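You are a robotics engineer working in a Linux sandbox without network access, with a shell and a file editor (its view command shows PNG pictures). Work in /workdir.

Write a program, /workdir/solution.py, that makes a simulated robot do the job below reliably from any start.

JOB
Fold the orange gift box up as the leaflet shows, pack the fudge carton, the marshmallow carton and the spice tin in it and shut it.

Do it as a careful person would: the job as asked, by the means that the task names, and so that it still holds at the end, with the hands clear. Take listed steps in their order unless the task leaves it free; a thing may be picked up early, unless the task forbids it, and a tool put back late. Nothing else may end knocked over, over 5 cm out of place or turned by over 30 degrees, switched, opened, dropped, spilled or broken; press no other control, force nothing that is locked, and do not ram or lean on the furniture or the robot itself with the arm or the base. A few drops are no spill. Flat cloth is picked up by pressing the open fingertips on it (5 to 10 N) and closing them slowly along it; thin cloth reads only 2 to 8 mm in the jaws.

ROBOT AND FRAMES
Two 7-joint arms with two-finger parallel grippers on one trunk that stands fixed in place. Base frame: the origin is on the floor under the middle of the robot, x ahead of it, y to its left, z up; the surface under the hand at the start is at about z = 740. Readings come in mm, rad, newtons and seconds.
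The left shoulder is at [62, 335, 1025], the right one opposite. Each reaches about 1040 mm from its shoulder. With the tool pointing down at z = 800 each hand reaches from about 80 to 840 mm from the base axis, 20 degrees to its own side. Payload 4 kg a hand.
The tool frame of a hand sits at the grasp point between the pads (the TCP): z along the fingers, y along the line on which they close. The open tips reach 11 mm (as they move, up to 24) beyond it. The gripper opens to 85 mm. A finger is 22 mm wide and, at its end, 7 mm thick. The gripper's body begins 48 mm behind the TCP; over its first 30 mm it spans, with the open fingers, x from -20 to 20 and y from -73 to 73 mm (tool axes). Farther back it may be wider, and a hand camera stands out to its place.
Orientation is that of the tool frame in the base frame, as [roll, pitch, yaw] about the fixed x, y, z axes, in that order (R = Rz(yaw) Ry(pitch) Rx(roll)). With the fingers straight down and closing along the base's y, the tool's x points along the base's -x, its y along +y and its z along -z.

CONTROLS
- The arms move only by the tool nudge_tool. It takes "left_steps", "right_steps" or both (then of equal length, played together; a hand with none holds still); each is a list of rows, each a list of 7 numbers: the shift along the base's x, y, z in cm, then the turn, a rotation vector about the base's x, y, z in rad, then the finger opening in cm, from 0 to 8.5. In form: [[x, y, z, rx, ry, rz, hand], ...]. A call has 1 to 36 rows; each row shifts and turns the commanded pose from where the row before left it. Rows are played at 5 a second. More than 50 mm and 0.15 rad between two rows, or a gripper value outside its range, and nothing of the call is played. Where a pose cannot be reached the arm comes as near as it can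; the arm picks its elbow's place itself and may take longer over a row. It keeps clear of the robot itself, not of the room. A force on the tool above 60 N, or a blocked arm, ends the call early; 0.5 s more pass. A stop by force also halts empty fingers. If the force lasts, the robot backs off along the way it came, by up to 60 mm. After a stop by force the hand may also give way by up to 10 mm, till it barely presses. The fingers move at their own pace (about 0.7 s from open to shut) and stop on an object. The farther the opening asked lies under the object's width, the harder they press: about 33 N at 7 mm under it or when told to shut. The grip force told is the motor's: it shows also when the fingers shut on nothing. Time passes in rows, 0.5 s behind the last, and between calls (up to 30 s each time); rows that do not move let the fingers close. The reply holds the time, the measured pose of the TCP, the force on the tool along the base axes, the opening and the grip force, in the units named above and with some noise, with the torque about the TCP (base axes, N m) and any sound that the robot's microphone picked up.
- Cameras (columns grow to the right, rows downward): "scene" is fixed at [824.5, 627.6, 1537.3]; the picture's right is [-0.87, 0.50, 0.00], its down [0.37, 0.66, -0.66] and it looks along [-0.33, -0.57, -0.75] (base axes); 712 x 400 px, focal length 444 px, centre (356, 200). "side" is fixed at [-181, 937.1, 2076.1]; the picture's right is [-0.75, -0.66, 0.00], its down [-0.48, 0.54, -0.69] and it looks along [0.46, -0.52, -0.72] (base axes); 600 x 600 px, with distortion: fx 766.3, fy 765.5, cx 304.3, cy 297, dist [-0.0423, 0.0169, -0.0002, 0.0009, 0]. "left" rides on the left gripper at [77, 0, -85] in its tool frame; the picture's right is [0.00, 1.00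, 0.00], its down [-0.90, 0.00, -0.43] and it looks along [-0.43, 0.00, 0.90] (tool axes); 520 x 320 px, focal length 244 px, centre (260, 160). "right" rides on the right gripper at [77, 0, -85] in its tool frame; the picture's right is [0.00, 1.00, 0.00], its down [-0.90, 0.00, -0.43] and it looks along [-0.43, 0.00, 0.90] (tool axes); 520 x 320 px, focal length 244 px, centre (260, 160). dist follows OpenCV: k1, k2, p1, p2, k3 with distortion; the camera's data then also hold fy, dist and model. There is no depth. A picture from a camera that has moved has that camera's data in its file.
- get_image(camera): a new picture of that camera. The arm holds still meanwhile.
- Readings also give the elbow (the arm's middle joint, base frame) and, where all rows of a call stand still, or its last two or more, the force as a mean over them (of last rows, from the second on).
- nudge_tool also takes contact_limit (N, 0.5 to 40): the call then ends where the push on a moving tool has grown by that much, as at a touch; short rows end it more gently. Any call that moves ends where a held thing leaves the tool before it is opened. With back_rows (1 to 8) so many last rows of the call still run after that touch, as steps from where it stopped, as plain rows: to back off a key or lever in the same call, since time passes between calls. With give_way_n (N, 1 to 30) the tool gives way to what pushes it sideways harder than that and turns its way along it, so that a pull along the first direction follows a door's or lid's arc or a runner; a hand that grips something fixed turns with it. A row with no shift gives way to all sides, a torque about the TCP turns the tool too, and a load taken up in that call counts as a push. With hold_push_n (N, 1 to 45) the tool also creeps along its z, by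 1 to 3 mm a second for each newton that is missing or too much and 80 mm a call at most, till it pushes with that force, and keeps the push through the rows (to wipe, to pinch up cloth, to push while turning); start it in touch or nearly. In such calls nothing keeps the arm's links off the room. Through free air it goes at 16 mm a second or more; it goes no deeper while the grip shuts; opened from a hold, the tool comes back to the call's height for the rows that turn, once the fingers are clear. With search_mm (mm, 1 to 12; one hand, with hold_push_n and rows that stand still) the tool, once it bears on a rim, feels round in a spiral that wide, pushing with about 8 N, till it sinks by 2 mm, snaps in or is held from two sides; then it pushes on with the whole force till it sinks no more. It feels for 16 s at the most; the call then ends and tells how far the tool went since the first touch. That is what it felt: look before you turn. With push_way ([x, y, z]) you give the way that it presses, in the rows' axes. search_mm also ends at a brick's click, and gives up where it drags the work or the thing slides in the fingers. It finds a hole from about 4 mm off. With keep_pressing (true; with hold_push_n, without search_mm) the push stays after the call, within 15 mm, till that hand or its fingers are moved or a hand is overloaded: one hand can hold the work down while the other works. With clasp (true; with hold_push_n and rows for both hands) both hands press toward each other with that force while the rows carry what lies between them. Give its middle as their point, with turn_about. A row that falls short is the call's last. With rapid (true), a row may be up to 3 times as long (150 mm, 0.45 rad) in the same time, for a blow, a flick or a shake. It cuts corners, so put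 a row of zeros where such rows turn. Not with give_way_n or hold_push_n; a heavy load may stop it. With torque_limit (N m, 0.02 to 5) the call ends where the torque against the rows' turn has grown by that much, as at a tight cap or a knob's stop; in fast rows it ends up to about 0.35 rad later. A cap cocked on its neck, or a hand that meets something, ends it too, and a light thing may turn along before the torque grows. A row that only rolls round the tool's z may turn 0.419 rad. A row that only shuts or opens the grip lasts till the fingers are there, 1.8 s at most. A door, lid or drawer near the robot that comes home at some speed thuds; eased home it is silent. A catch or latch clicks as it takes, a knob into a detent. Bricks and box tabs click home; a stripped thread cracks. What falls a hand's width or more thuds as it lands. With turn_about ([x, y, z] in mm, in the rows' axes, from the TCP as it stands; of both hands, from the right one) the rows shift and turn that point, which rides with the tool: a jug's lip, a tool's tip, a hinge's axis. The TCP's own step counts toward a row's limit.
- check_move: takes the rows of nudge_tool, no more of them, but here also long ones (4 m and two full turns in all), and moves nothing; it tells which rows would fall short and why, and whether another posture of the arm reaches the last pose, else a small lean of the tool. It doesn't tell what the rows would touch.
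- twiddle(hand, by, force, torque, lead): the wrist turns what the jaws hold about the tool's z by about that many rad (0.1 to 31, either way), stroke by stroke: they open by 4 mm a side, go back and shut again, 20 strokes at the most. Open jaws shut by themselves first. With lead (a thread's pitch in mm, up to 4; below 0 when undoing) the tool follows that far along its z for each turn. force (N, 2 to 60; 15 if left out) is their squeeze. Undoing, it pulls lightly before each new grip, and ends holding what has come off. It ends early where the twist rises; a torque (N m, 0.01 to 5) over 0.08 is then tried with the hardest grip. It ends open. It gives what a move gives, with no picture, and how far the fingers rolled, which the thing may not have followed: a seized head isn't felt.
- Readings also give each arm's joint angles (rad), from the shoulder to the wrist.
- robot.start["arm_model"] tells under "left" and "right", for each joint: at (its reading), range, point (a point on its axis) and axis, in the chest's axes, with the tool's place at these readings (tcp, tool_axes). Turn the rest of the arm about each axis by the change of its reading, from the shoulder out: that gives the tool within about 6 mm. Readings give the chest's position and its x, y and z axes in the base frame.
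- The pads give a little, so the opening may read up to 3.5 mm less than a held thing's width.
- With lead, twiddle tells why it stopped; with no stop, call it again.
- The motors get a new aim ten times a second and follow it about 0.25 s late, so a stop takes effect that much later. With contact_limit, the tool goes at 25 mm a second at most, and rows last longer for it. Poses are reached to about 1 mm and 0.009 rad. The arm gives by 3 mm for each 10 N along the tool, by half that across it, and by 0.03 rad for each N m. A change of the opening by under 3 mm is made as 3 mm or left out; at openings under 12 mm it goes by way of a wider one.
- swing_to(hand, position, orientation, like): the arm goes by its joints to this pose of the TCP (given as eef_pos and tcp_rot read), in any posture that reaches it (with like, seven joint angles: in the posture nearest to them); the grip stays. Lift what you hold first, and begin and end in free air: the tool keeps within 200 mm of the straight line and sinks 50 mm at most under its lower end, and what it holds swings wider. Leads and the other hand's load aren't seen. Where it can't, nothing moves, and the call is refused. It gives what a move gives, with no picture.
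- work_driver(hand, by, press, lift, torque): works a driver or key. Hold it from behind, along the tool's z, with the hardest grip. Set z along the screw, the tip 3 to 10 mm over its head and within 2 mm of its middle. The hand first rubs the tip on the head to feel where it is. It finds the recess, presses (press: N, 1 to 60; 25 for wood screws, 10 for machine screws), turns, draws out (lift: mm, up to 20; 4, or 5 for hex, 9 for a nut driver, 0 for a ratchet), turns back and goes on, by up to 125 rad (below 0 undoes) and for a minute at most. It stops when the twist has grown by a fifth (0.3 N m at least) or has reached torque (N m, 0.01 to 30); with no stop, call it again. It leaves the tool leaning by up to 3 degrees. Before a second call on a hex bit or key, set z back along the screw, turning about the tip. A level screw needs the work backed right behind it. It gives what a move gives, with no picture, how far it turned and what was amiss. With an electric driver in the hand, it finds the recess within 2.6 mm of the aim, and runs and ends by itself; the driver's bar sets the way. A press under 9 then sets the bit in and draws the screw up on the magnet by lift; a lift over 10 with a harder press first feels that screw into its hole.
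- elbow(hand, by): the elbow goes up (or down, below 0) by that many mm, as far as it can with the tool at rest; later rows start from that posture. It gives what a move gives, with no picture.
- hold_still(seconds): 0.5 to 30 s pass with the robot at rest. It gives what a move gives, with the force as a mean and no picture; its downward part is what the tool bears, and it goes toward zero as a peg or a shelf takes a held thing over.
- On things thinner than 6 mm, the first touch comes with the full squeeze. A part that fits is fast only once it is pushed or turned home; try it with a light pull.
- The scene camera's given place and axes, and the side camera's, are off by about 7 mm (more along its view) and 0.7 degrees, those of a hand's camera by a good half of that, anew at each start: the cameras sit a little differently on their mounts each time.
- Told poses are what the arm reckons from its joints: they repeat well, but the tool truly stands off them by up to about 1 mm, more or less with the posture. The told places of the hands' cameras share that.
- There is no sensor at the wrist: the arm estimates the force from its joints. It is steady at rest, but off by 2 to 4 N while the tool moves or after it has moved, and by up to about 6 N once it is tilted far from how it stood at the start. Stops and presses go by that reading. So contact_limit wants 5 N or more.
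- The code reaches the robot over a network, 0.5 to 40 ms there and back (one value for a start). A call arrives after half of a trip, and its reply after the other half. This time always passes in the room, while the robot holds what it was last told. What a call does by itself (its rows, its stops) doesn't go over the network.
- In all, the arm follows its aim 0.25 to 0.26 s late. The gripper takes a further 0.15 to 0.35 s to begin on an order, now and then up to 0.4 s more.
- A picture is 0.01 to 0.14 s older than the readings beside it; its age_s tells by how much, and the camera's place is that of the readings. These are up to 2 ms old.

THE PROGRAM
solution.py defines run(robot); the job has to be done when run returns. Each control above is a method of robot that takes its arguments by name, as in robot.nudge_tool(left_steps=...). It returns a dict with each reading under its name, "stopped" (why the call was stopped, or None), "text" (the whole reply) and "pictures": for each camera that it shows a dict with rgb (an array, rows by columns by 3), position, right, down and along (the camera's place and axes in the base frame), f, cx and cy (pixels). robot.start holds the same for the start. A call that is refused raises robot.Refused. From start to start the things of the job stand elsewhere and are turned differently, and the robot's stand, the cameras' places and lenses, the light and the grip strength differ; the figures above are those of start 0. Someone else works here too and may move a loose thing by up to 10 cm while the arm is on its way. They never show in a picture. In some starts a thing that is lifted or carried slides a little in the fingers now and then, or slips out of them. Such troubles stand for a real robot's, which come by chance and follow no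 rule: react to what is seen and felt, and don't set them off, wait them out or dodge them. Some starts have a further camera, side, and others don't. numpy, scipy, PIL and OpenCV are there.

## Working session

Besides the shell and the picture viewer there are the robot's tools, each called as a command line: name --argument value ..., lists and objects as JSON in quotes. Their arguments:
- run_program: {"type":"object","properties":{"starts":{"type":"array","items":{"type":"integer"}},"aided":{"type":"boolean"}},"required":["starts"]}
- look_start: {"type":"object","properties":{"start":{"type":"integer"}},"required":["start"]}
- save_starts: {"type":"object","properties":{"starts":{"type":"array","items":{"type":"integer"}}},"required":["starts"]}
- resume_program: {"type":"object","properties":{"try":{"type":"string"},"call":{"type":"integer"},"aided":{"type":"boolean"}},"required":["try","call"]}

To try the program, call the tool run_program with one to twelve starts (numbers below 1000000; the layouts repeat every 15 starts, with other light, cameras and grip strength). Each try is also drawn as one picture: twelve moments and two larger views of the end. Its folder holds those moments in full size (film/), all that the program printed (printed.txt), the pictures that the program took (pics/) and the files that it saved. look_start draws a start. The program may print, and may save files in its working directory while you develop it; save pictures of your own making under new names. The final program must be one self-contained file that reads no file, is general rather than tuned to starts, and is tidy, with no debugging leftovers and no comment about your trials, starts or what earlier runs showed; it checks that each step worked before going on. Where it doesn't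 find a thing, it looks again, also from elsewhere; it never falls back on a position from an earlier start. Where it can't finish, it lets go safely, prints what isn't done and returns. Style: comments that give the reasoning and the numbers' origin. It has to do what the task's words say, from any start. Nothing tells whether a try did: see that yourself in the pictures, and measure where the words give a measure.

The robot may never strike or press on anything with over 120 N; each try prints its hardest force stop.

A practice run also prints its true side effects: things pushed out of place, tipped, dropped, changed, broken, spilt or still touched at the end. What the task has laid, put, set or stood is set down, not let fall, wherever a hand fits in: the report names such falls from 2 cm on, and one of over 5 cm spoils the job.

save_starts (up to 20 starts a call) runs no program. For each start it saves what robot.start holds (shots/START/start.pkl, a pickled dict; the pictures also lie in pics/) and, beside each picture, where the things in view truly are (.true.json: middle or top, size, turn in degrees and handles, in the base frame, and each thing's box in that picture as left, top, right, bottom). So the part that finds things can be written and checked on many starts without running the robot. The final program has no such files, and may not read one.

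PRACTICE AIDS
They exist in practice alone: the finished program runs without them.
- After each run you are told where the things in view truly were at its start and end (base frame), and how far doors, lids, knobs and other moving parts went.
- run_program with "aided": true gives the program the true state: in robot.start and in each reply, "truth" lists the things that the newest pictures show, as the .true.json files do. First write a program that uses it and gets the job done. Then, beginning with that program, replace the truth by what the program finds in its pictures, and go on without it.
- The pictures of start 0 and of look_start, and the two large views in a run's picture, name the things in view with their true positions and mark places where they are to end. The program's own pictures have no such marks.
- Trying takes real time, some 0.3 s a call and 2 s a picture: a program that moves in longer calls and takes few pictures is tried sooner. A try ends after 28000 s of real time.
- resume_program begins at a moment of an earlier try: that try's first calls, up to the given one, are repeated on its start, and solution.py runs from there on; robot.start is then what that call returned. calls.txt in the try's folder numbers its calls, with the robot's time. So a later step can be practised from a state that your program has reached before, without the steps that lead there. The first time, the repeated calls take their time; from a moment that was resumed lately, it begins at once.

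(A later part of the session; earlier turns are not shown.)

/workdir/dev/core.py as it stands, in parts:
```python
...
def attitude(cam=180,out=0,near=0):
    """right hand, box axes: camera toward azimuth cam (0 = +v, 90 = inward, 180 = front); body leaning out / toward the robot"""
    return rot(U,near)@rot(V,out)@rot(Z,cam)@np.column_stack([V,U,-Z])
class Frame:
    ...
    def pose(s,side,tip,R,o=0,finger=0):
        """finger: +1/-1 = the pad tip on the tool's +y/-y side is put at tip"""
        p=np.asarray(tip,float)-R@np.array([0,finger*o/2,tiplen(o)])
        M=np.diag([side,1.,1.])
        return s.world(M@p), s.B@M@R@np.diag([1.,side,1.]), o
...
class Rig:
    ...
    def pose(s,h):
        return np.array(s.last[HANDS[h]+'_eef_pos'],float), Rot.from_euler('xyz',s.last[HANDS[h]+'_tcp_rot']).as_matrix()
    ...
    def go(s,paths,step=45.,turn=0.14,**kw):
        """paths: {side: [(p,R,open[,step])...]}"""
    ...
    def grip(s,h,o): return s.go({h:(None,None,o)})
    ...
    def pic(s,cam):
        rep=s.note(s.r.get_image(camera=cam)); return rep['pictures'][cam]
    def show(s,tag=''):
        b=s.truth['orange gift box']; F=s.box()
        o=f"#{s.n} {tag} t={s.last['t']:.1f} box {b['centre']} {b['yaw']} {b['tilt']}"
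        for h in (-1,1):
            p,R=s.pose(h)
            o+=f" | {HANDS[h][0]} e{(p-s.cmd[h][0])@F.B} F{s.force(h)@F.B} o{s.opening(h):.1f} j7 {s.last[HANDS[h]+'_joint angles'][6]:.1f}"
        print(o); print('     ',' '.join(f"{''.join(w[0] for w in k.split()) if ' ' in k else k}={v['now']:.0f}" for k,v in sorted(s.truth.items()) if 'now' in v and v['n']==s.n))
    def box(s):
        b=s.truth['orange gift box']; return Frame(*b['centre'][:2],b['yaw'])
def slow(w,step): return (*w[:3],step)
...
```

```bash
cd /workdir; cat dev/core.py dev/fold.py dev/m2.py dev/m1.py dev/mk.sh
```

```text
import math, time, pickle
import numpy as np
import cv2
from scipy.spatial.transform import Rotation as Rot
np.set_printoptions(precision=1, suppress=True, linewidth=200)
TABLE=740.
HANDS={1:'right',-1:'left'}
U,V,Z=np.eye(3)
def unit(v):
    v=np.asarray(v,float); return v/np.linalg.norm(v)
def rot(axis,deg): return Rot.from_rotvec(unit(axis)*np.radians(deg)).as_matrix()
def sin(d): return math.sin(math.radians(d))
def cos(d): return math.cos(math.radians(d))
def tiplen(o): return 24-(math.sqrt(57**2-6**2)-math.sqrt(57**2-(o/2-6)**2))
def attitude(cam=180,out=0,near=0):
    """right hand, box axes: camera toward azimuth cam (0 = +v, 90 = inward, 180 = front); body leaning out / toward the robot"""
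    return rot(U,near)@rot(V,out)@rot(Z,cam)@np.column_stack([V,U,-Z])
class Frame:
    def __init__(s,x,y,yaw): s.c=np.array([x,y,TABLE],float); s.yaw=yaw; s.B=rot(Z,yaw)
    def world(s,p): return s.c+s.B@np.asarray(p,float)
    def local(s,p): return (np.asarray(p,float)-s.c)@s.B
    def pose(s,side,tip,R,o=0,finger=0):
        """finger: +1/-1 = the pad tip on the tool's +y/-y side is put at tip"""
        p=np.asarray(tip,float)-R@np.array([0,finger*o/2,tiplen(o)])
        M=np.diag([side,1.,1.])
        return s.world(M@p), s.B@M@R@np.diag([1.,side,1.]), o
def odd(rep):
    return [l for l in rep['text'].split('\n') if l.strip() and not any(l.startswith(k) for k in ('t:','left_','right_','chest','left joints','right joints'))]
class Rig:
    def __init__(s,robot):
        s.r=robot; s.last=robot.start; s.cmd={}; s.truth={}; s.n=0
        s.note(robot.start); s.n=0
        for h in HANDS:
            s.sync(h); s.cmd[h][2]=s.last[HANDS[h]+'_opening']
    def note(s,rep):
        s.n+=1
        if 'left_eef_pos' in rep: s.last=rep
        if rep.get('truth'):
            t=rep['truth']; t=t['things'] if isinstance(t,dict) else t
            for x in t: s.truth[x['name'].replace('orange gift box ','')]=dict(x,n=s.n)
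        return rep
    def pose(s,h):
        return np.array(s.last[HANDS[h]+'_eef_pos'],float), Rot.from_euler('xyz',s.last[HANDS[h]+'_tcp_rot']).as_matrix()
    def force(s,h): return np.array(s.last[HANDS[h]+'_force'])
    def opening(s,h): return s.last[HANDS[h]+'_opening']
    def sync(s,h):
        p,R=s.pose(h); s.cmd[h]=[p,R,s.cmd[h][2] if h in s.cmd else 85.]
    def go(s,paths,step=45.,turn=0.14,**kw):
        """paths: {side: [(p,R,open[,step])...]}"""
        paths={h:(w if isinstance(w,list) else [w]) for h,w in paths.items()}
        n=max(len(w) for w in paths.values())
        rows={h:[] for h in paths}; cur={h:list(s.cmd[h]) for h in paths}; st={h:[] for h in paths}
        for i in range(n):
            tg={}; m=1
            for h,w in paths.items():
                w=w[min(i,len(w)-1)]; t=[c if a is None else a for a,c in zip(w,cur[h])]; t[0]=np.asarray(t[0],float)
                rv=Rot.from_matrix(t[1]@cur[h][1].T).as_rotvec(); tg[h]=(t,rv)
                m=max(m,math.ceil(np.linalg.norm(t[0]-cur[h][0])/(w[3] if len(w)>3 else step)-1e-6),math.ceil(np.linalg.norm(rv)/turn-1e-6))
            for h,(t,rv) in tg.items():
                for k in range(m):
                    o=cur[h][2]+(t[2]-cur[h][2])*(k+1)/m
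                    rows[h].append([*map(float,(t[0]-cur[h][0])/m/10),*map(float,rv/m),float(min(8.5,max(0,o/10)))])
                    st[h].append([cur[h][0]+(t[0]-cur[h][0])*(k+1)/m,Rot.from_rotvec(rv*(k+1)/m).as_matrix()@cur[h][1],o])
                cur[h]=t
        N=len(next(iter(rows.values())))
        for a in range(0,N,36):
            rep=s.note(s.r.nudge_tool(**{HANDS[h]+'_steps':r[a:a+36] for h,r in rows.items()},**kw))
            if odd(rep): print('  TEXT',odd(rep))
            if rep['stopped']:
                print('  STOPPED',rep['stopped'])
                for h in paths: s.sync(h)
                return rep
            for h in paths: s.cmd[h]=st[h][min(a+36,N)-1]
        if 'hold_push_n' in kw or 'give_way_n' in kw:
            for h in paths: s.sync(h)
        return rep
    def free(s,h):
        if np.linalg.norm(s.pose(h)[0]-s.cmd[h][0])>2.5: s.sync(h)
    def grip(s,h,o): return s.go({h:(None,None,o)})
    def wait(s,t):
        rep=s.note(s.r.hold_still(seconds=t))
        if odd(rep): print('  TEXT',odd(rep))
    def pic(s,cam):
        rep=s.note(s.r.get_image(camera=cam)); return rep['pictures'][cam]
    def show(s,tag=''):
        b=s.truth['orange gift box']; F=s.box()
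        o=f"#{s.n} {tag} t={s.last['t']:.1f} box {b['centre']} {b['yaw']} {b['tilt']}"
        for h in (-1,1):
            p,R=s.pose(h)
            o+=f" | {HANDS[h][0]} e{(p-s.cmd[h][0])@F.B} F{s.force(h)@F.B} o{s.opening(h):.1f} j7 {s.last[HANDS[h]+'_joint angles'][6]:.1f}"
        print(o); print('     ',' '.join(f"{''.join(w[0] for w in k.split()) if ' ' in k else k}={v['now']:.0f}" for k,v in sorted(s.truth.items()) if 'now' in v and v['n']==s.n))
    def box(s):
        b=s.truth['orange gift box']; return Frame(*b['centre'][:2],b['yaw'])
def slow(w,step): return (*w[:3],step)
def shifted(w,d): return (w[0]+np.asarray(d,float),*w[1:3])
class Arm:
    def __init__(s,start,h):
        m=start['arm_model'][HANDS[h]]
        C=np.array(start['chest axes'],float).T; c=np.array(start['chest position'],float)
        s.q0=np.array(m['at']); s.rng=np.array(m['range'])
        s.pt=np.array(m['point'])@C.T+c; s.ax=np.array([unit(C@a) for a in np.array(m['axis'])])
        s.p0=C@np.array(m['tcp'])+c; s.R0=C@np.array(m['tool_axes']).T
    def fk(s,q):
        Rs=Rot.from_rotvec(s.ax*(q-s.q0)[:,None]).as_matrix()
        R=np.eye(3); t=np.zeros(3); P=[];A=[]
        for Ri,pt,ax in zip(Rs,s.pt,s.ax):
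            P.append(R@pt+t);A.append(R@ax)
            t=t+R@(pt-Ri@pt); R=R@Ri
        return R@s.p0+t,R@s.R0,np.array(P),np.array(A)
    def ik(s,p,R,q,it=80):
        q=np.array(q,float)
        for i in range(it):
            pp,RR,P,A=s.fk(q)
            e=np.r_[(p-pp)/300,Rot.from_matrix(R@RR.T).as_rotvec()]
            J=np.vstack([np.cross(A,pp-P).T/300,A.T])
            d=J.T@np.linalg.solve(J@J.T+1e-3*np.eye(6),e)
            q=np.clip(q+d/max(1,np.abs(d).max()/.3),s.rng[:,0]+.03,s.rng[:,1]-.03)
        return q,np.linalg.norm(e[:3])*300,np.linalg.norm(e[3:])
def swing(g,h,w):
    like,e,_=Arm(g.r.start,h).ik(w[0],w[1],[0.2,.5,0,1.5,0,1.2,0])
    print('swing',h,like.round(2).tolist(),round(e,1))
    g.note(g.r.swing_to(hand=HANDS[h],position=[float(x) for x in w[0]],orientation=[float(x) for x in Rot.from_matrix(w[1]).as_euler('xyz')],like=[float(x) for x in like]))
    g.cmd[h][:2]=w[:2]
def pins(g,box,goals):
    R=attitude(0); P=lambda F,u,v,z: {h:F.pose(h,(u,v,z),R) for h in HANDS}
    def both(ws,**k): return g.go({h:[w[h] for w in ws] for h in HANDS},**k)
    both([P(box,150,138,70),P(box,150,138,8)]); both([P(box,148,137,-.3),P(box,128,129,-.3),P(box,121,127,-.3)],step=8); g.show('pinned')
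    both([P(F,121,127,-.3) for F in goals],step=20,turn=.08); g.show('moved')
    both([P(goals[-1],130,130,1),P(goals[-1],135,132,15),P(goals[-1],160,100,110)],step=30)
def pull(g,h,box,goal):
    P=lambda F,v,z: F.pose(h,(0,v,z),attitude(180),85)
    g.go({h:[P(box,-30,70),P(box,-40,10),slow(P(box,-51,8),6),slow(P(goal,-51,8),15)]}); g.show('pulled')
def front_wall(g,box,lean=35):
    RL=attitude(180,30,-20)
    hold=lambda z,d=0: box.pose(-1,(-20-d,15-d,z),RL)
    def at(v,z,l): return box.pose(1,(42,v,z),attitude(-90,0,l),85,1)
    g.go({-1:[box.pose(-1,(140,60,120),attitude(90)),box.pose(-1,(120,40,110),RL)],1:[box.pose(1,(150,-60,130),attitude(-90),85)]})
    g.go({-1:[hold(40),hold(12),slow(hold(-6,2),5)],1:[at(-135,40,lean),at(-130,-12,lean),at(-130,-12,lean)]}); g.show('held')
    def edge(a,l,pre=2.5,d=12):
        return at(-61.5-(57.8-pre)*cos(a)+d*sin(l),1.5+(57.8-pre)*sin(a)-d*cos(l),l)
    def tip(a,l=35,r=47): return at(-61.5-r*cos(a)-1.5*sin(a),1.5+r*sin(a)-1.5*cos(a),l)
    g.go({1:[slow(edge(0,lean),6)]+[edge(a,lean) for a in (8,16,25,35,45)]}); g.show('hooked')
    g.go({1:[tip(a,lean+(35-lean)*(a-60)/78) for a in np.linspace(60,138,7)]}); g.show('over')
    g.wait(4)
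    g.go({1:[tip(a) for a in (120,100,80,65)]+[at(-100,90,20)]}); g.show('front done')
def back_wall(g,box,ve):
    RL=attitude(90,20,0)
    def rock(t,z):
        T=rot(U,t); e=np.array([0,ve,0.]); return box.pose(-1,e+T@(np.array([-40,-4,z])-e),T@RL,56)
    def under(a,u,out,n,r=135):
        return box.pose(1,(u,61.5+r*cos(a)+n*sin(a),1.5+r*sin(a)-n*cos(a)),attitude(90,out))
    g.go({-1:[box.pose(-1,(0,-10,30),attitude(180),56),box.pose(-1,(-20,-4,85),attitude(180),56),rock(0,85),rock(0,14)],1:[box.pose(1,(190,150,130),attitude(45,20)),box.pose(1,(165,196,80),attitude(90,62)),box.pose(1,(165,196,50),attitude(90,62)),box.pose(1,(165,196,14),attitude(90,62))]}); g.show('beside wing')
    g.go({-1:[slow(rock(0,0),5),rock(7,0),rock(14,0)]}); g.show('tilted')
    g.go({1:[slow(box.pose(1,(100,196,14),attitude(90,62)),20)]}); g.show('under'); g.pic('scene')
    g.go({-1:[rock(7,-2),rock(0,-5),rock(-2,-7)]}); g.show('held')
    g.go({1:[under(a,u,o,n) for a,u,o,n in ((15,97,62,10),(25,90,70,12),(35,85,75,12),(45,85,75,12))]}); g.show('half'); g.pic('scene')
    g.go({1:[under(a,85,75,13) for a in np.linspace(55,88,4)]}); g.show('up'); g.pic('scene')
    g.wait(3)
    g.go({1:[under(a,85,75,13) for a in (70,55,40)]+[under(35,200,70,13),box.pose(1,(230,160,130),attitude(45,35)),box.pose(1,(230,140,120),attitude(-45,35))]}); g.show('released'); g.pic('scene')
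def ear_pinch(g,h,box,v,a0,a1,a2,lam=37):
    R0=rot(V,lam)@attitude(-90)
    def P(a,o,back=0):
        T=rot(U,a-90); return box.pose(h,np.array([0,v,1.5])+T@(np.array([126,0,27.])-back*R0[:,2]),T@R0,o)
    g.go({h:[P(a0,45,60),P(a0,45)]}); g.show('at ear'); g.grip(h,0); g.show('pinched')
    g.go({-h:[shifted(g.cmd[-h],(0,0,25)),box.pose(-h,(0,0,100),attitude(90,20)),box.pose(-h,(230,-20,130),attitude(160,25))]}); g.show('free')
    g.go({h:[P(a,0) for a in np.linspace(a0,a1,12)]}); g.show('over'); g.pic('scene'); g.pic('left')
    g.wait(4)
    g.go({h:[P(a,0) for a in np.linspace(a1,a2,7)]}); g.show('back'); g.grip(h,35); g.go({h:P(a2,35,60)}); g.show('let go')
def hold_floor(g,h,box,u=40,v=0):
    R=attitude(175,15); P=lambda z,u=u: box.pose(h,(u,v,z),R)
    g.go({h:[P(100,u+30),P(80),P(16),slow(P(-7),5)]})
def leave_floor(g,h,box):
    g.go({h:[shifted(g.cmd[h],(0,0,20)),shifted(g.cmd[h],(0,0,95)),box.pose(h,(200,-10,110),attitude(175,35))]})
def ears(g,h,box,walls):
    R=attitude(175,40)
    for end,wall in ((-1,walls[0]),(1,walls[1])):
        z=24; hinge=61.5+z/math.tan(math.radians(wall))
        def P(a,r=41,z=z):
            n=1.5+11*abs(cos(a))+5*abs(sin(a))
            return box.pose(h,(95+r*cos(a)+n*sin(a),end*(hinge-r*sin(a)+n*cos(a)),z),R)
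        g.go({h:[box.pose(h,(185,end*80,z+10),R),P(-12,70),P(-12)]})
        g.go({h:[P(a) for a in np.linspace(0,140,9)]}); g.show('ear over')
        g.wait(2)
        g.go({h:[P(a) for a in (120,100,80,60)]+[box.pose(h,(180,end*20,z+10),R)]}); g.show('ear done')
def press_ears(g,h,box):
    R=attitude(90)
    def P(d,deep=2.5):
        inward=50*cos(d)-42.4*sin(d); z=1.5+50*sin(d)+42.4*cos(d)
        return box.pose(h,(102,0,z-deep),R,max(12,2*(55-inward)))
    g.go({h:[shifted(g.cmd[h],(0,0,25)),shifted(g.cmd[h],(0,0,90))]}); g.free(h); g.show('holder up')
    g.go({h:[box.pose(h,(102,0,85),R,52),P(24,-4)]}); g.show('over ears'); g.pic(HANDS[h])
    g.go({h:[P(d) for d in (22,18,14,10)]}); g.show('ears half')
    g.go({h:[P(d) for d in (7,4,2,0)]}); g.show('ears down'); g.pic(HANDS[h])
def side_wall(g,h,box,first):
    def P(tip,out,o,v=0): return box.pose(h,(tip[0],v,tip[1]),attitude(180,out),o,inner)
    inner=1 if attitude(180)[0,1]<0 else -1
    arc=lambda a,r=100,n=9: (98.2+r*cos(a)+n*sin(a),1.5+r*sin(a)-n*cos(a))
    g.go({h:[P((250,40),55,0,-43),P((245,-27),55,0,-43),P((204,-27),55,0,-43)]}); g.show('under side')
    g.go({h:[P(arc(-8,105),55,0,-43),P(arc(5,104),55,0,-43),P(arc(20,102),55,0,-43),P(arc(35),57,0,-25),P(arc(50,97),58,20,0),P(arc(65,95),60,40,0)]}); g.show('side 65')
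    def two(a,b):
        d=np.subtract(a,b); return P(a,math.degrees(math.atan2(d[1],-d[0])),float(np.hypot(*d)))
    g.go({h:[two((110,93),(130,52)),two((90,91),(112,51))]}); g.show('side a')
    g.go({h:[two((78,87),(102,49)),two((68,78),(100,45))]}); g.show('side b')
    g.go({h:[two((65,66),(100,41)),two((65,60),(100,39))]}); g.show('side c'); g.pic(HANDS[h])
    if first: press_ears(g,-h,box)
    g.go({h:[two((66,54),(100,38)),two((68,47),(100,35))]}); g.show('side d'); g.pic(HANDS[h])
    g.go({h:[two((72,39),(100,32)),two((78,32),(100,28))]}); g.show('side e'); g.pic(HANDS[h])
    if np.linalg.norm(g.force(h))>30: return
    g.go({h:[two((86,25),(100,25))]}); g.show('side f')
    g.go({h:[box.pose(h,(95,0,20),attitude(180),0)]}); g.show('side g'); g.pic(HANDS[h]); g.pic('scene')
def run(robot):
    g=Rig(robot); XE=437.; g.show('resumed'); box=g.box()
    side_wall(g,-1,g.box(),True)
def run(robot):
    g=Rig(robot); XE=437.
    g.pic('side'); g.show('start'); box=g.box()
    for h in HANDS: swing(g,h,Frame(500,0,-90).pose(h,(200,0,220),attitude(0)))
    pins(g,box,[Frame(XE+90,-30,-90)]); g.show('off')
    front_wall(g,g.box())
    box=g.box(); goal=Frame(XE+22,-30,-90)
    g.go({-1:[shifted(g.cmd[-1],(0,0,25)),box.pose(-1,(0,10,60),attitude(180),85)],1:box.pose(1,(190,0,130),attitude(-45),0)})
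    pull(g,-1,box,goal)
    back_wall(g,g.box(),-22)
    ear_pinch(g,1,g.box(),61.5,55,135,78)
#!/bin/bash
cd /workdir/dev; cat core.py fold.py $1 > ../solution.py; python -m py_compile ../solution.py
```

```bash
cd /workdir; cat runs/018_start4/printed.txt; ls runs/018_start4 runs/018_start4/pics; cat runs/018_start4/calls.txt | tail -30
```

```text
#0 resumed t=146.8 box [462.0, -27.0, 741.0] -90.0 0 | l e[0. 0. 0.] F[-2.3  1.2  0.8] o0.0 j7 2.6 | r e[0. 0. 0.] F[ 1.8 -3.4 22.2] o0.0 j7 2.0
      
#1 under side t=148.7 box [462.0, -26.0, 741.0] -90.0 0 | l e[ 0.5 -0.4 -0.1] F[-2.3  0.1  1.4] o0.0 j7 2.7 | r e[-0.1  0.1  0. ] F[ 1.8 -3.2 22.6] o0.0 j7 2.0
      bw=72 fw=72 lbe=76 lfe=78 liw=0 low=1 lwt=0 lid=0 rbe=76 rfe=78 row=1 rwt=0
#2 side 65 t=150.9 box [462.0, -26.0, 741.0] -90.0 0 | l e[0.4 0.1 0.5] F[-2.6  0.4  1. ] o40.0 j7 2.7 | r e[-0.2  0.1  0. ] F[ 1.6 -2.9 21.9] o0.0 j7 2.0
      bw=71 fw=72 lbe=77 lfe=78 liw=5 low=60 lwt=6 rbe=76 rfe=78 row=1 rwt=0
#3 side a t=152.3 box [462.0, -26.0, 741.0] -90.0 0 | l e[0.2 0.1 1.2] F[-4.7 -0.1  1.1] o45.5 j7 2.6 | r e[-0.2  0.2  0. ] F[ 1.4 -2.8 21.8] o0.0 j7 2.0
      bw=69 fw=72 lbe=96 lfe=97 liw=7 llw=0 low=92 lwt=8 rbe=76 rfe=78 row=1
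#4 side b t=153.4 box [462.0, -26.0, 741.0] -90.0 0 | l e[0.7 0.7 1.7] F[-2.4  2.   3.4] o46.0 j7 2.3 | r e[-0.2  0.2  0. ] F[ 1.4 -2.8 21.7] o0.0 j7 2.0
      bw=69 fw=71 lbe=109 lfe=110 liw=13 llw=0 low=97 lwt=35 rbe=76 rfe=78 row=1
#5 side c t=155.1 box [462.0, -26.0, 741.0] -90.0 0 | l e[0.9 0.7 2.5] F[-2.1  1.1  6. ] o41.5 j7 2.1 | r e[-0.3  0.2  0. ] F[ 1.4 -2.5 21.7] o0.0 j7 2.0
      bw=68 fw=70 lbe=106 lfe=106 liw=56 llw=0 low=95 lwt=33 rbe=76 rfe=78 row=1
#7 holder up t=156.2 box [462.0, -26.0, 741.0] -90.0 0 | l e[1.  0.8 2.2] F[-2.4  0.6  6.3] o41.5 j7 2.1 | r e[0. 0. 0.] F[-0.4  1.8 -1.4] o0.0 j7 2.0
      bw=68 fw=70 lbe=106 lfe=106 liw=57 llw=0 low=96 lwt=33 lid=0 rbe=76 rfe=78
#8 over ears t=159.3 box [462.0, -26.0, 741.0] -90.0 0 | l e[1.1 0.8 2. ] F[-2.2  0.8  5.6] o41.5 j7 2.1 | r e[0.7 0.5 0.8] F[-0.8  1.9 -0.7] o51.5 j7 0.8
      lbe=106 lfe=106 liw=58 llw=0 low=96 lwt=32 rbe=76 rfe=78 rlw=10 row=1 rwt=0
#10 ears half t=160.6 box [462.0, -26.0, 741.0] -90.0 0 | l e[0.2 0.9 1.7] F[-3.1  0.8  5. ] o41.5 j7 2.1 | r e[0.5 0.3 3.3] F[-1.7 -0.6  5. ] o26.5 j7 0.8
      lbe=113 lfe=104 liw=57 llw=0 low=94 lwt=36 rbe=76 rfe=77 rlw=10 row=1 rwt=0
#11 ears down t=161.9 box [462.0, -26.0, 741.0] -90.0 0 | l e[0.2 0.9 1.2] F[-2.3  0.9  3.7] o41.5 j7 2.1 | r e[0.2 1.7 5. ] F[-0.9  1.6  5.8] o12.0 j7 0.8
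      lbe=90 lfe=92 liw=55 llw=0 low=90 lwt=42 rbe=76 rfe=77 rlw=10 row=1 rwt=0
#13 side d t=163.4 box [462.0, -26.0, 741.0] -90.0 0 | l e[0.7 0.5 2. ] F[-2.7  2.1  4.3] o34.8 j7 2.0 | r e[0.2 1.5 4.6] F[-1.1  1.5  5.5] o12.0 j7 0.8
      lbe=90 lfe=93 liw=70 llw=0 low=90 lwt=50 rbe=76 rfe=77 rlw=9 row=1 rwt=0
#15 side e t=164.8 box [462.0, -26.0, 741.0] -90.0 0 | l e[-1.4  0.8  3.3] F[-4.7 -1.6  7.8] o18.8 j7 1.9 | r e[0.3 1.2 4.2] F[-1.3  1.3  4.7] o12.0 j7 0.8
      lbe=90 lfe=89 liw=108 llw=0 low=89 lwt=52 rbe=76 rfe=77 rlw=9 row=1 rwt=0
#17 side f t=166.2 box [462.0, -26.0, 741.0] -90.0 0 | l e[1.4 1.1 2.8] F[-0.8  0.   7. ] o18.0 j7 1.9 | r e[0.1 1.  3.7] F[-1.2  1.1  4.7] o12.0 j7 0.8
      lbe=90 lfe=90 liw=114 llw=0 low=90 lwt=50 rbe=76 rfe=77 rlw=8 row=1 rwt=0
#18 side g t=167.1 box [462.0, -26.0, 741.0] -90.0 0 | l e[-0.5  1.   7. ] F[-3.8 -0.5 16.2] o9.2 j7 1.9 | r e[0.1 0.9 3.6] F[-1.1  1.   4.6] o12.0 j7 0.8
      lbe=90 lfe=90 liw=124 llw=0 low=90 lwt=55 rbe=76 rfe=76 rlw=8 row=1 rwt=0
runs/018_start4:
calls.txt
film
film.png
pics
printed.txt
solution.py

runs/018_start4/pics:
085_scene.json
085_scene.png
092_left.json
092_left.png
095_right.json
095_right.png
098_right.json
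098_right.png
101_left.json
101_left.png
103_left.json
103_left.png
106_left.json
106_left.png
107_scene.json
107_scene.png
53 131.1 s nudge_tool
54 133.6 s nudge_tool
55 136.1 s hold_still
56 137.9 s nudge_tool
57 139.5 s nudge_tool
58 142.5 s nudge_tool
59 145.0 s hold_still
60 146.8 s nudge_tool
61 146.8 s get_image
62 146.8 s get_image
63 148.7 s nudge_tool
64 150.9 s nudge_tool
65 152.3 s nudge_tool
66 153.4 s nudge_tool
67 155.1 s nudge_tool
68 155.1 s get_image
69 156.2 s nudge_tool
70 159.3 s nudge_tool
71 159.3 s get_image
72 160.6 s nudge_tool
73 161.9 s nudge_tool
74 161.9 s get_image
75 163.4 s nudge_tool
76 163.4 s get_image
77 164.8 s nudge_tool
78 164.8 s get_image
79 166.2 s nudge_tool
80 167.1 s nudge_tool
81 167.1 s get_image
82 167.1 s get_image
```

```bash
cd /workdir; cat dev/mont.py; python dev/mont.py /tmp/m.png 2 1.5 runs/018_start4/pics/092_left.png runs/018_start4/pics/095_right.png runs/018_start4/pics/098_right.png runs/018_start4/pics/101_left.png runs/018_start4/pics/103_left.png runs/018_start4/pics/106_left.png; ls runs/018_start4/film
```

```text
import sys
from PIL import Image, ImageDraw
# usage: mont.py out cols scale files...
out,cols,sc=sys.argv[1],int(sys.argv[2]),float(sys.argv[3]); fs=sys.argv[4:]
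ims=[Image.open(f).convert('RGB') for f in fs]
ims=[i.resize((int(i.width*sc),int(i.height*sc)),Image.LANCZOS) for i in ims]
w=max(i.width for i in ims);h=max(i.height for i in ims)
W=Image.new('RGB',(w*cols,h*((len(ims)+cols-1)//cols)))
for k,(i,f) in enumerate(zip(ims,fs)):
    ImageDraw.Draw(i).text((3,3),f.split('/')[-1],fill=(0,255,255)); W.paste(i,((k%cols)*w,(k//cols)*h))
W.save(out)
00_94s.png
01_103s.png
02_108s.png
03_115s.png
04_121s.png
05_130s.png
06_147s.png
07_147s.png
08_155s.png
09_163s.png
10_167s.png
11_167s.png
```

View /tmp/m.png

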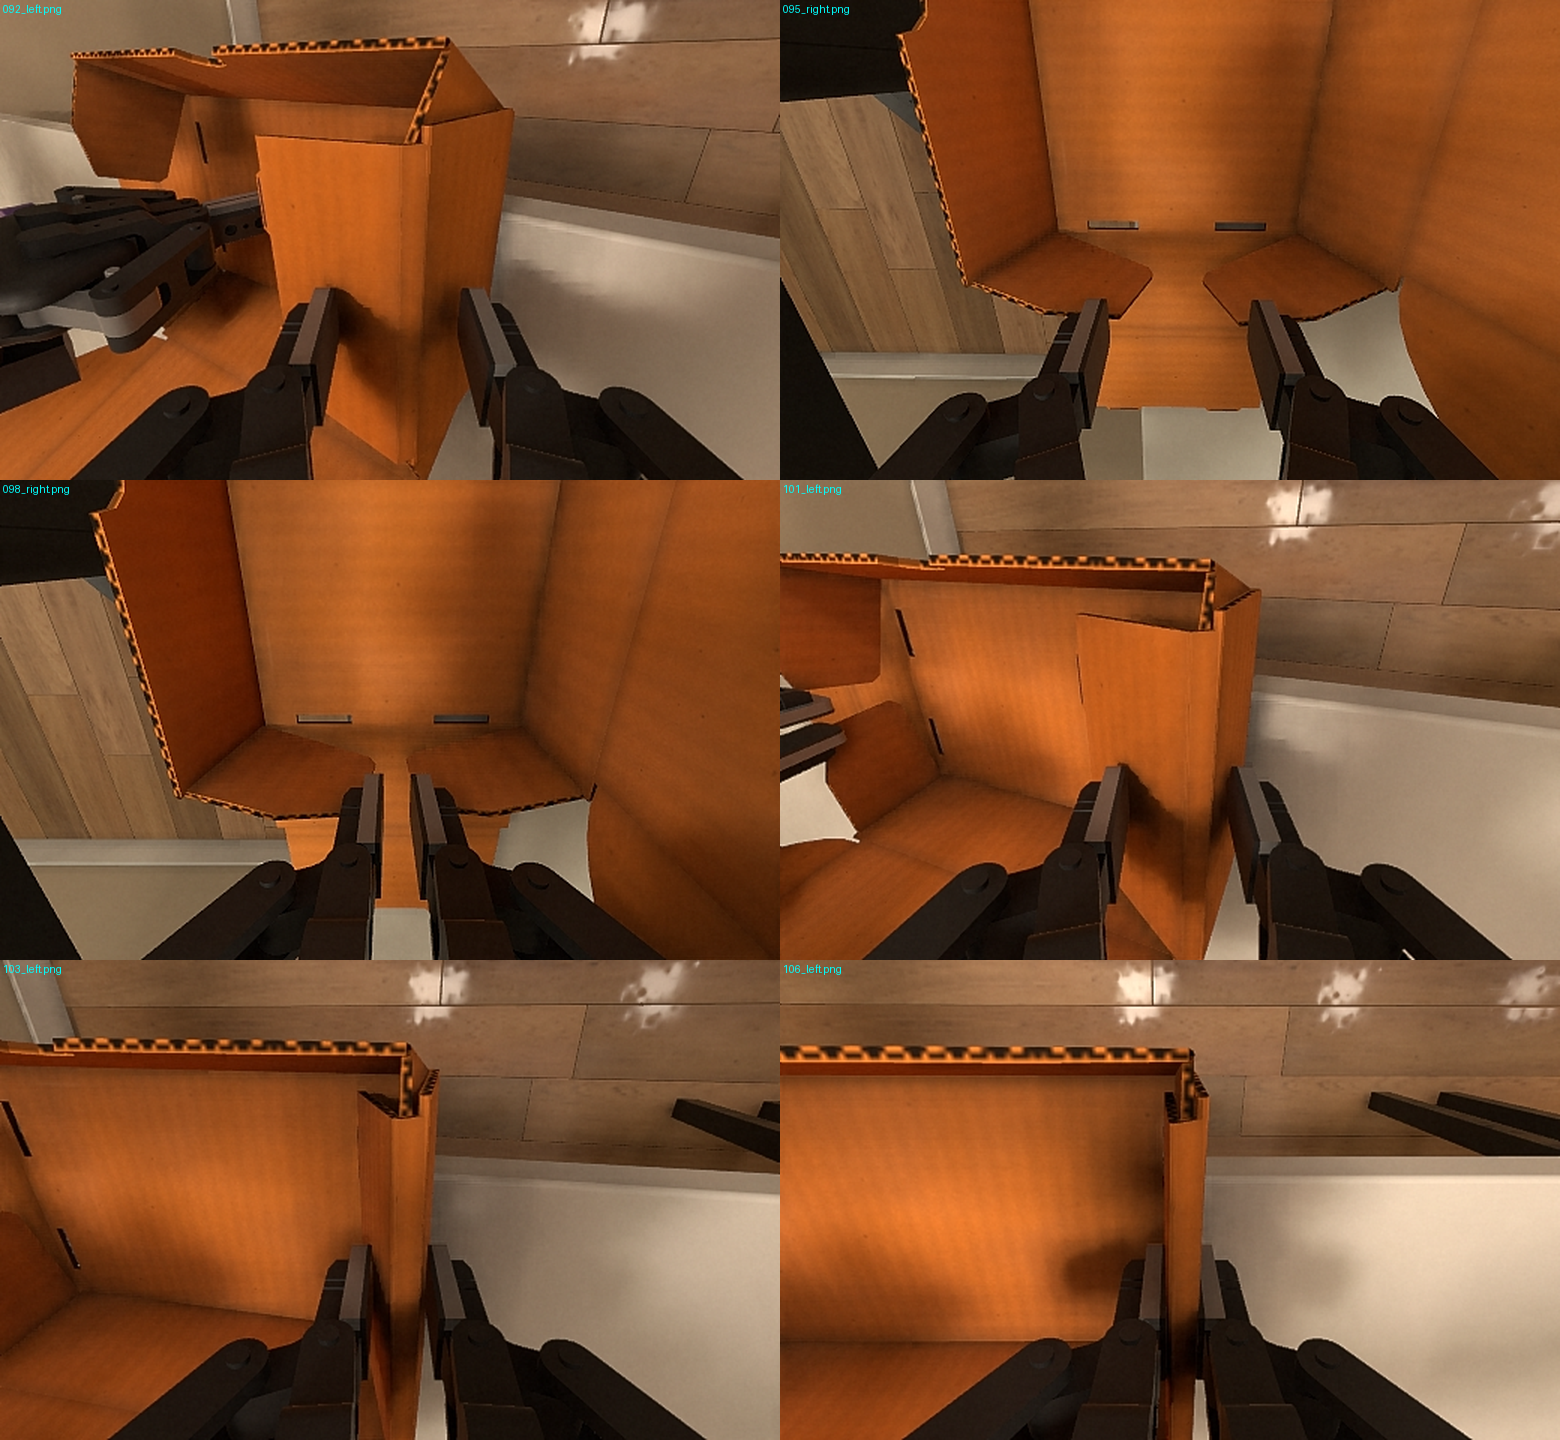

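```bash
cd /workdir; python - <<'E'
from PIL import Image
a=Image.open('runs/018_start4/film/11_167s.png'); print(a.size)
a=Image.open('runs/018_start4/pics/107_scene.png'); a.crop((280,60,560,280)).resize((1120,880),Image.LANCZOS).save('/tmp/m.png')
E
cat runs/018_start4/pics/106_left.json
```

```text
(640, 400)
{"position": [386.1, 68.0, 876.0], "right": [0.0016, 1.0, 0.0097], "down": [0.9024, -0.0056, 0.4309], "along": [0.431, 0.0081, -0.9024], "f": 244.4, "cx": 260.0, "cy": 160.0, "age_s": 0.031}
```

View /tmp/m.png

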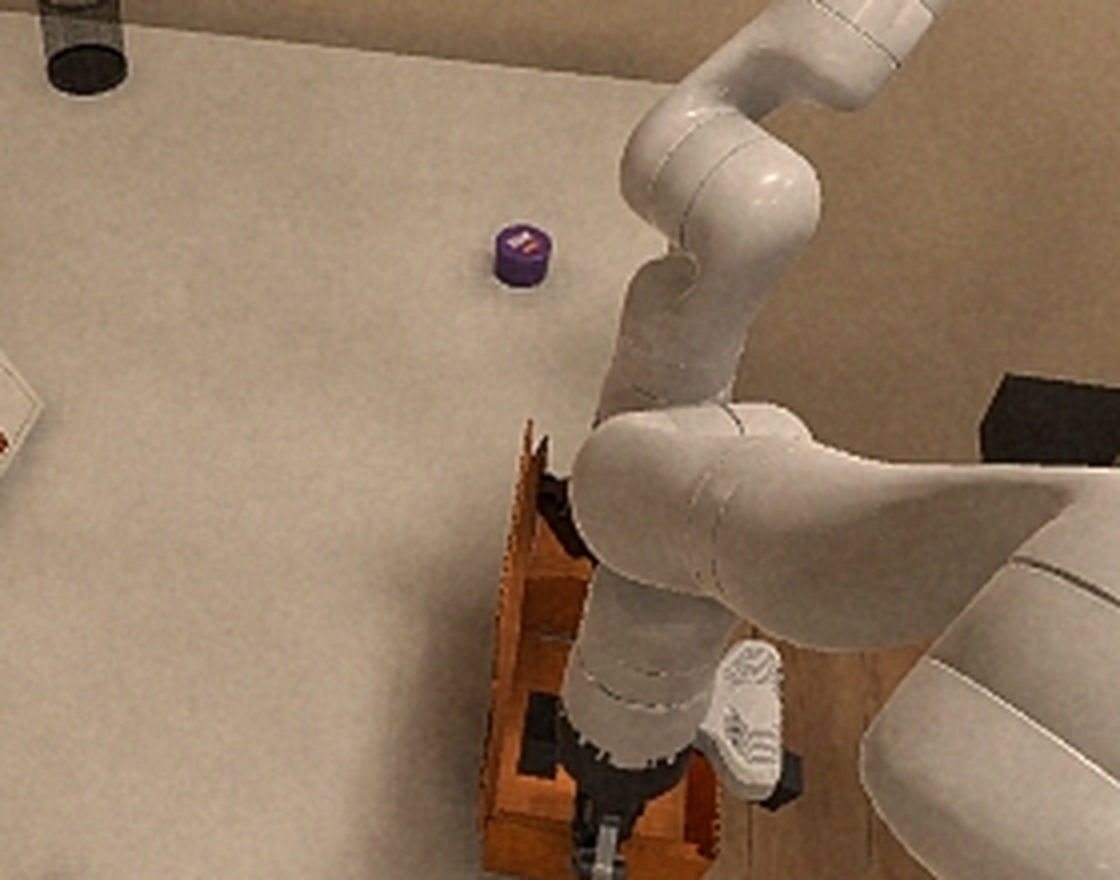

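```bash
cd /workdir; cat > dev/m3.py <<'E'
def run(robot):
    g=Rig(robot); box=Frame(462,-26,-90); g.pic('left'); g.show('resumed')
    L=lambda z,o,u=95,out=0: box.pose(-1,(u,0,z),attitude(180,out),o)
    def S(t): g.pic('left'); g.show(t)
    g.go({-1:L(27,0)}); S('unload')
    g.grip(-1,14); S('open 14')
    g.go({-1:L(12,14)}); S('down 14')
    g.go({-1:[L(12,10),L(12,10),L(12,10),slow(L(5,10),2)]}); S('down 10')
    g.go({-1:L(20,14)}); S('open again')
    g.go({1:[box.pose(1,(102,0,50),attitude(90),52),box.pose(1,(110,0,110),attitude(90),30)]}); S('R up')
    R=attitude(180,50)
    g.go({1:[box.pose(1,(60,0,100),R),box.pose(1,(-50,38,85),R),box.pose(1,(-93,38,72),R)]}); S('R near'); g.pic('right')
    for z in (62,57,52,47):
        g.go({1:slow(box.pose(1,(-93,38,z),R),3)}); S('R press %d'%z)
    g.pic('right')
    g.grip(-1,0); S('pinch')
    g.go({1:[box.pose(1,(-93,38,72),R),box.pose(1,(0,0,100),R)]}); S('R off')
    g.grip(-1,30); S('released'); g.pic('right')
E
dev/mk.sh m3.py
```

```text
(no output)
```

resume_program --try "runs/018_start4" --call 82 --aided true

```text
start 4: the program ran to its end; ended at 189 s after 32 calls; force stops 0; side effects: gift box left side is still touched; gift box left inner is still touched; picture: runs/019_start4/film.png
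truly, at the start (base frame, mm): orange gift box middle [591.0, -22.0, 741.0], turned -95.0 degrees; fudge carton middle [772.0, 188.0, 755.0], turned 84.0 degrees; orange gift box inside top [595.0, -22.0, 743.0], turned -95.0 degrees; marshmallow carton middle [680.0, 263.0, 756.0], turned -137.0 degrees; spice tin middle [566.0, -516.0, 756.0], turned 52.0 degrees; orange gift box right inner wall middle [576.0, -213.0, 741.0], turned to 0.0 degrees (shut 90.0, open 0.0); orange gift box right front ear middle [492.0, -136.0, 741.0], turned to -0.0 degrees (shut 90.0, open 0.0); orange gift box right wall top middle [578.0, -181.0, 741.0], turned to 0.0 degrees (shut 90.0, open 0.0); orange gift box right outer wall middle [581.0, -149.0, 741.0], turned to 0.0 degrees (shut 90.0, open 0.0); orange gift box right back ear middle [670.0, -151.0, 741.0], turned to 0.0 degrees (shut 90.0, open 0.0); orange gift box left front ear middle [512.0, 107.0, 741.0], turned to -0.0 degrees (shut 90.0, open 0.0); orange gift box front wall middle [501.0, -14.0, 741.0], turned to 0.0 degrees (shut 90.0, open 0.0); orange gift box left inner wall middle [607.0, 169.0, 741.0], turned to 0.0 degrees (shut 90.0, open 0.0); orange gift box left wall top middle [604.0, 138.0, 741.0], turned to 0.0 degrees (shut 90.0, open 0.0); orange gift box left outer wall middle [602.0, 105.0, 741.0], turned to 0.0 degrees (shut 90.0, open 0.0); orange gift box back wall middle [682.0, -29.0, 741.0], turned to -0.0 degrees (shut 90.0, open 0.0)
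truly, at the end (base frame, mm): orange gift box middle [461.0, -16.0, 746.0], turned -90.0 degrees; fudge carton middle [772.0, 188.0, 755.0], turned 84.0 degrees; orange gift box inside top [465.0, -16.0, 747.0], turned -90.0 degrees; marshmallow carton middle [680.0, 263.0, 756.0], turned -137.0 degrees; spice tin middle [566.0, -516.0, 756.0], turned 52.0 degrees; orange gift box left inner wall middle [463.0, 66.0, 783.0], turned to 109.4 degrees (shut 90.0, open 0.0); orange gift box left outer wall middle [463.0, 82.0, 775.0], turned to 88.9 degrees (shut 90.0, open 0.0); orange gift box left wall top middle [465.0, 80.0, 807.0], turned to 46.4 degrees (shut 90.0, open 0.0); orange gift box left front ear middle [425.0, 79.0, 780.0], turned to 89.4 degrees (shut 90.0, open 0.0); orange gift box left back ear middle [501.0, 79.0, 775.0], turned to 89.4 degrees (shut 90.0, open 0.0); orange gift box lid middle [547.0, -17.0, 857.0], turned to -1.3 degrees (shut 90.0, open 0.0); orange gift box front wall middle [397.0, -16.0, 778.0], turned to 82.1 degrees (shut 90.0, open 0.0); orange gift box back wall middle [528.0, -17.0, 771.0], turned to 82.1 degrees (shut 90.0, open 0.0); orange gift box right front ear middle [422.0, -121.0, 779.0], turned to 69.1 degrees (shut 90.0, open 0.0); orange gift box right lid wing middle [544.0, -125.0, 859.0], turned to 7.5 degrees (shut 90.0, open 0.0); orange gift box right back ear middle [502.0, -120.0, 774.0], turned to 71.3 degrees (shut 90.0, open 0.0)
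truly, parts that move: orange gift box right inner wall turns from 90 (shut) to 0 (open) degrees: 0 at the start, 0 to 0 on the way, -0 at the end; orange gift box right front ear turns from 90 (shut) to 0 (open) degrees: -0 at the start, -0 to 77.6 on the way, 69.1 at the end; orange gift box right wall top turns from 90 (shut) to 0 (open) degrees: 0 at the start, 0 to 0.3 on the way, 0.2 at the end; orange gift box right outer wall turns from 90 (shut) to 0 (open) degrees: 0 at the start, 0 to 2.9 on the way, 2.9 at the end; orange gift box right back ear turns from 90 (shut) to 0 (open) degrees: 0 at the start, 0 to 76.1 on the way, 71.3 at the end; orange gift box left front ear turns from 90 (shut) to 0 (open) degrees: -0 at the start, -0 to 110.1 on the way, 89.4 at the end; orange gift box front wall turns from 90 (shut) to 0 (open) degrees: 0 at the start, 0 to 82.4 on the way, 82.1 at the end; orange gift box left inner wall turns from 90 (shut) to 0 (open) degrees: 0 at the start, 0 to 123.8 on the way, 109.4 at the end
.2  0.8  3.9] o12.0 j7 0.8
      lbe=90 lfe=90 liw=120 low=90 lwt=58 rbe=74 rfe=74 riw=-0 rlw=8 row=1 rwt=0
#11 open again t=173.5 box [462.0, -24.0, 746.0] -90.0 3 | l e[ 1.1 -0.8 -7.1] F[-0.7 -0.8 -1.3] o14.0 j7 1.9 | r e[ 0.1 -0.1 -0.9] F[-1.1  0.6  3.2] o12.0 j7 0.8
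      lbe=90 lfe=90 liw=119 low=90 lwt=55 rbe=76 rfe=76 riw=-0 rlw=8 row=3 rwt=0
#13 R up t=175.9 box [461.0, -24.0, 746.0] -90.0 3 | l e[ 0.9 -0.9 -7.2] F[-2.7 -1.2 -0.3] o14.5 j7 1.9 | r e[-0.4 -0.9 -2.5] F[ 0.2  1.4 -0.9] o30.0 j7 0.9
      bw=82 fw=82 lbe=90 lfe=90 liw=120 llw=0 low=90 lwt=55 rbe=71 rfe=69 rlw=8
#15 R near t=180.0 box [461.0, -24.0, 749.0] -90.0 7 | l e[ 0.7 -1.3 -7.3] F[-3.  -2.6  1.8] o14.5 j7 1.9 | r e[ 0.2 -0.6 -3. ] F[-0.8  3.8 -1. ] o0.0 j7 2.3
      bw=82 fw=82 lbe=90 lfe=90 liw=120 llw=0 low=90 lwt=54 lid=-1 rbe=71 tf=-0
#18 R press 62 t=181.3 box [462.0, -24.0, 750.0] -89.0 7 | l e[ 0.5 -0.8 -7.2] F[-3.5 -0.8  1.1] o14.5 j7 1.9 | r e[ 1.6 -1.  -2.4] F[-0.1  2.1  0.3] o0.0 j7 2.3
      bw=82 fw=82 lbe=90 lfe=90 liw=120 llw=0 low=90 lwt=54 lid=-1 rbe=71 tf=-0
#20 R press 57 t=182.2 box [464.0, -24.0, 751.0] -88.0 7 | l e[ 0.6 -1.  -7.2] F[-3.9 -0.5  1.3] o14.8 j7 1.9 | r e[ 1.2 -0.7 -2.1] F[0.1 1.8 1.1] o0.0 j7 2.3
      bw=82 fw=82 lbe=90 lfe=90 liw=120 llw=0 low=90 lwt=54 lid=-1 rbe=71 tf=-0
#22 R press 52 t=183.2 box [465.0, -24.0, 751.0] -87.0 7 | l e[ 0.5 -1.  -7.2] F[-4.  -1.   1.2] o14.8 j7 1.9 | r e[ 1.1 -0.5 -2. ] F[-0.5  2.   1.4] o0.0 j7 2.3
      bw=82 fw=82 lbe=90 lfe=90 liw=120 llw=0 low=90 lwt=55 lid=-1 rbe=71 tf=-0
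#24 R press 47 t=184.1 box [467.0, -24.0, 751.0] -86.0 7 | l e[ 0.5 -1.1 -7.3] F[-4.5 -1.2  0.7] o14.5 j7 1.9 | r e[ 1.1 -0.7 -2.5] F[1.  2.2 0.8] o0.0 j7 2.3
      bw=82 fw=82 lbe=90 lfe=90 liw=120 llw=0 low=90 lwt=55 lid=-1 rbe=71 tf=-0
#27 pinch t=185.6 box [464.0, -25.0, 751.0] -88.0 7 | l e[-0.7  0.1 -7. ] F[-6.5 -1.1  1.7] o9.5 j7 1.9 | r e[ 2.  -0.6 -3.1] F[1.9 2.1 0. ] o0.0 j7 2.3
      bw=82 fw=82 lbe=90 lfe=90 liw=121 llw=0 low=90 lwt=59 lid=-3 rbe=71 tf=-0
#29 R off t=187.0 box [461.0, -27.0, 750.0] -90.0 7 | l e[ 1.7 -0.7 -7.2] F[-1.2  0.5  0.7] o9.2 j7 1.9 | r e[ 0.8 -1.6 -3. ] F[-2.6  2.3 -1.1] o0.0 j7 2.3
      bw=82 fw=82 lbe=90 lfe=90 liw=121 llw=0 low=90 lwt=59 lid=-2 rbe=71 rfe=69
#31 released t=188.8 box [461.0, -16.0, 746.0] -90.0 4 | l e[ 1.4 -0.9 -6.2] F[-1.   0.2 -0.2] o30.5 j7 1.9 | r e[ 0.3 -0.9 -3.1] F[-2.7  2.  -0.9] o0.0 j7 2.3
      bw=82 fw=82 lbe=89 lfe=89 liw=109 low=89 lwt=46 lid=-1 rbe=71 rfe=69 rlw=8
```

```bash
cd /workdir; head -14 runs/019_start4/printed.txt; ls runs/019_start4/pics; python dev/mont.py /tmp/m.png 2 1.5 $(ls runs/019_start4/pics/*_right.png | tail -3) $(ls runs/019_start4/pics/*_left.png | tail -3)
```

```text
#1 resumed t=167.1 box [462.0, -26.0, 741.0] -90.0 0 | l e[0. 0. 0.] F[-3.5 -0.3 16.1] o9.2 j7 1.9 | r e[0. 0. 0.] F[-1.   0.9  4.5] o12.0 j7 0.8
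      lbe=90 lfe=90 liw=124 llw=0 low=90 lwt=55 rbe=76 rfe=76 rlw=8 row=1 rwt=0
#3 unload t=167.8 box [462.0, -26.0, 741.0] -90.0 0 | l e[ 0.2  1.  -0.3] F[-3.7 -1.5 15.8] o9.2 j7 1.9 | r e[0. 0. 0.] F[-1.1  0.9  4.5] o12.0 j7 0.8
      lbe=90 lfe=90 liw=122 llw=0 low=90 lwt=57 rbe=76 rfe=76 rlw=8 row=1 rwt=0
#5 open 14 t=169.4 box [462.0, -25.0, 741.0] -90.0 0 | l e[0.7 0.8 0.3] F[ 1.  -0.4  1.5] o14.0 j7 1.9 | r e[-0.4 -0.2 -0.1] F[-1.8  0.6  4.4] o12.0 j7 0.8
      lbe=90 lfe=90 liw=120 llw=0 low=90 lwt=53 rbe=75 rfe=75 rlw=8 row=1 rwt=0
#7 down 14 t=170.1 box [462.0, -25.0, 741.0] -90.0 0 | l e[ 1.5 -0.6 -6.6] F[1.5 0.3 2.7] o14.0 j7 1.9 | r e[-0.3 -0.1 -0.2] F[-1.6  0.7  4.2] o12.0 j7 0.8
      lbe=90 lfe=90 liw=122 low=90 lwt=53 rbe=75 rfe=75 riw=-0 rlw=8 row=1 rwt=0
#9 down 10 t=172.2 box [462.0, -25.0, 741.0] -90.0 0 | l e[-0.5  0.1 -2. ] F[-3.8 -3.7 11.7] o10.0 j7 1.9 | r e[-0.1 -0.3 -0.3] F[-1.2  0.8  3.9] o12.0 j7 0.8
      lbe=90 lfe=90 liw=120 low=90 lwt=58 rbe=74 rfe=74 riw=-0 rlw=8 row=1 rwt=0
#11 open again t=173.5 box [462.0, -24.0, 746.0] -90.0 3 | l e[ 1.1 -0.8 -7.1] F[-0.7 -0.8 -1.3] o14.0 j7 1.9 | r e[ 0.1 -0.1 -0.9] F[-1.1  0.6  3.2] o12.0 j7 0.8
      lbe=90 lfe=90 liw=119 low=90 lwt=55 rbe=76 rfe=76 riw=-0 rlw=8 row=3 rwt=0
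#13 R up t=175.9 box [461.0, -24.0, 746.0] -90.0 3 | l e[ 0.9 -0.9 -7.2] F[-2.7 -1.2 -0.3] o14.5 j7 1.9 | r e[-0.4 -0.9 -2.5] F[ 0.2  1.4 -0.9] o30.0 j7 0.9
      bw=82 fw=82 lbe=90 lfe=90 liw=120 llw=0 low=90 lwt=55 rbe=71 rfe=69 rlw=8
109_scene.json
109_scene.png
110_left.json
110_left.png
112_left.json
112_left.png
114_left.json
114_left.png
116_left.json
116_left.png
118_left.json
118_left.png
120_left.json
120_left.png
123_left.json
123_left.png
125_left.json
125_left.png
126_right.json
126_right.png
128_left.json
128_left.png
130_left.json
130_left.png
132_left.json
132_left.png
134_left.json
134_left.png
135_right.json
135_right.png
138_left.json
138_left.png
140_left.json
140_left.png
142_left.json
142_left.png
143_right.json
143_right.png
```

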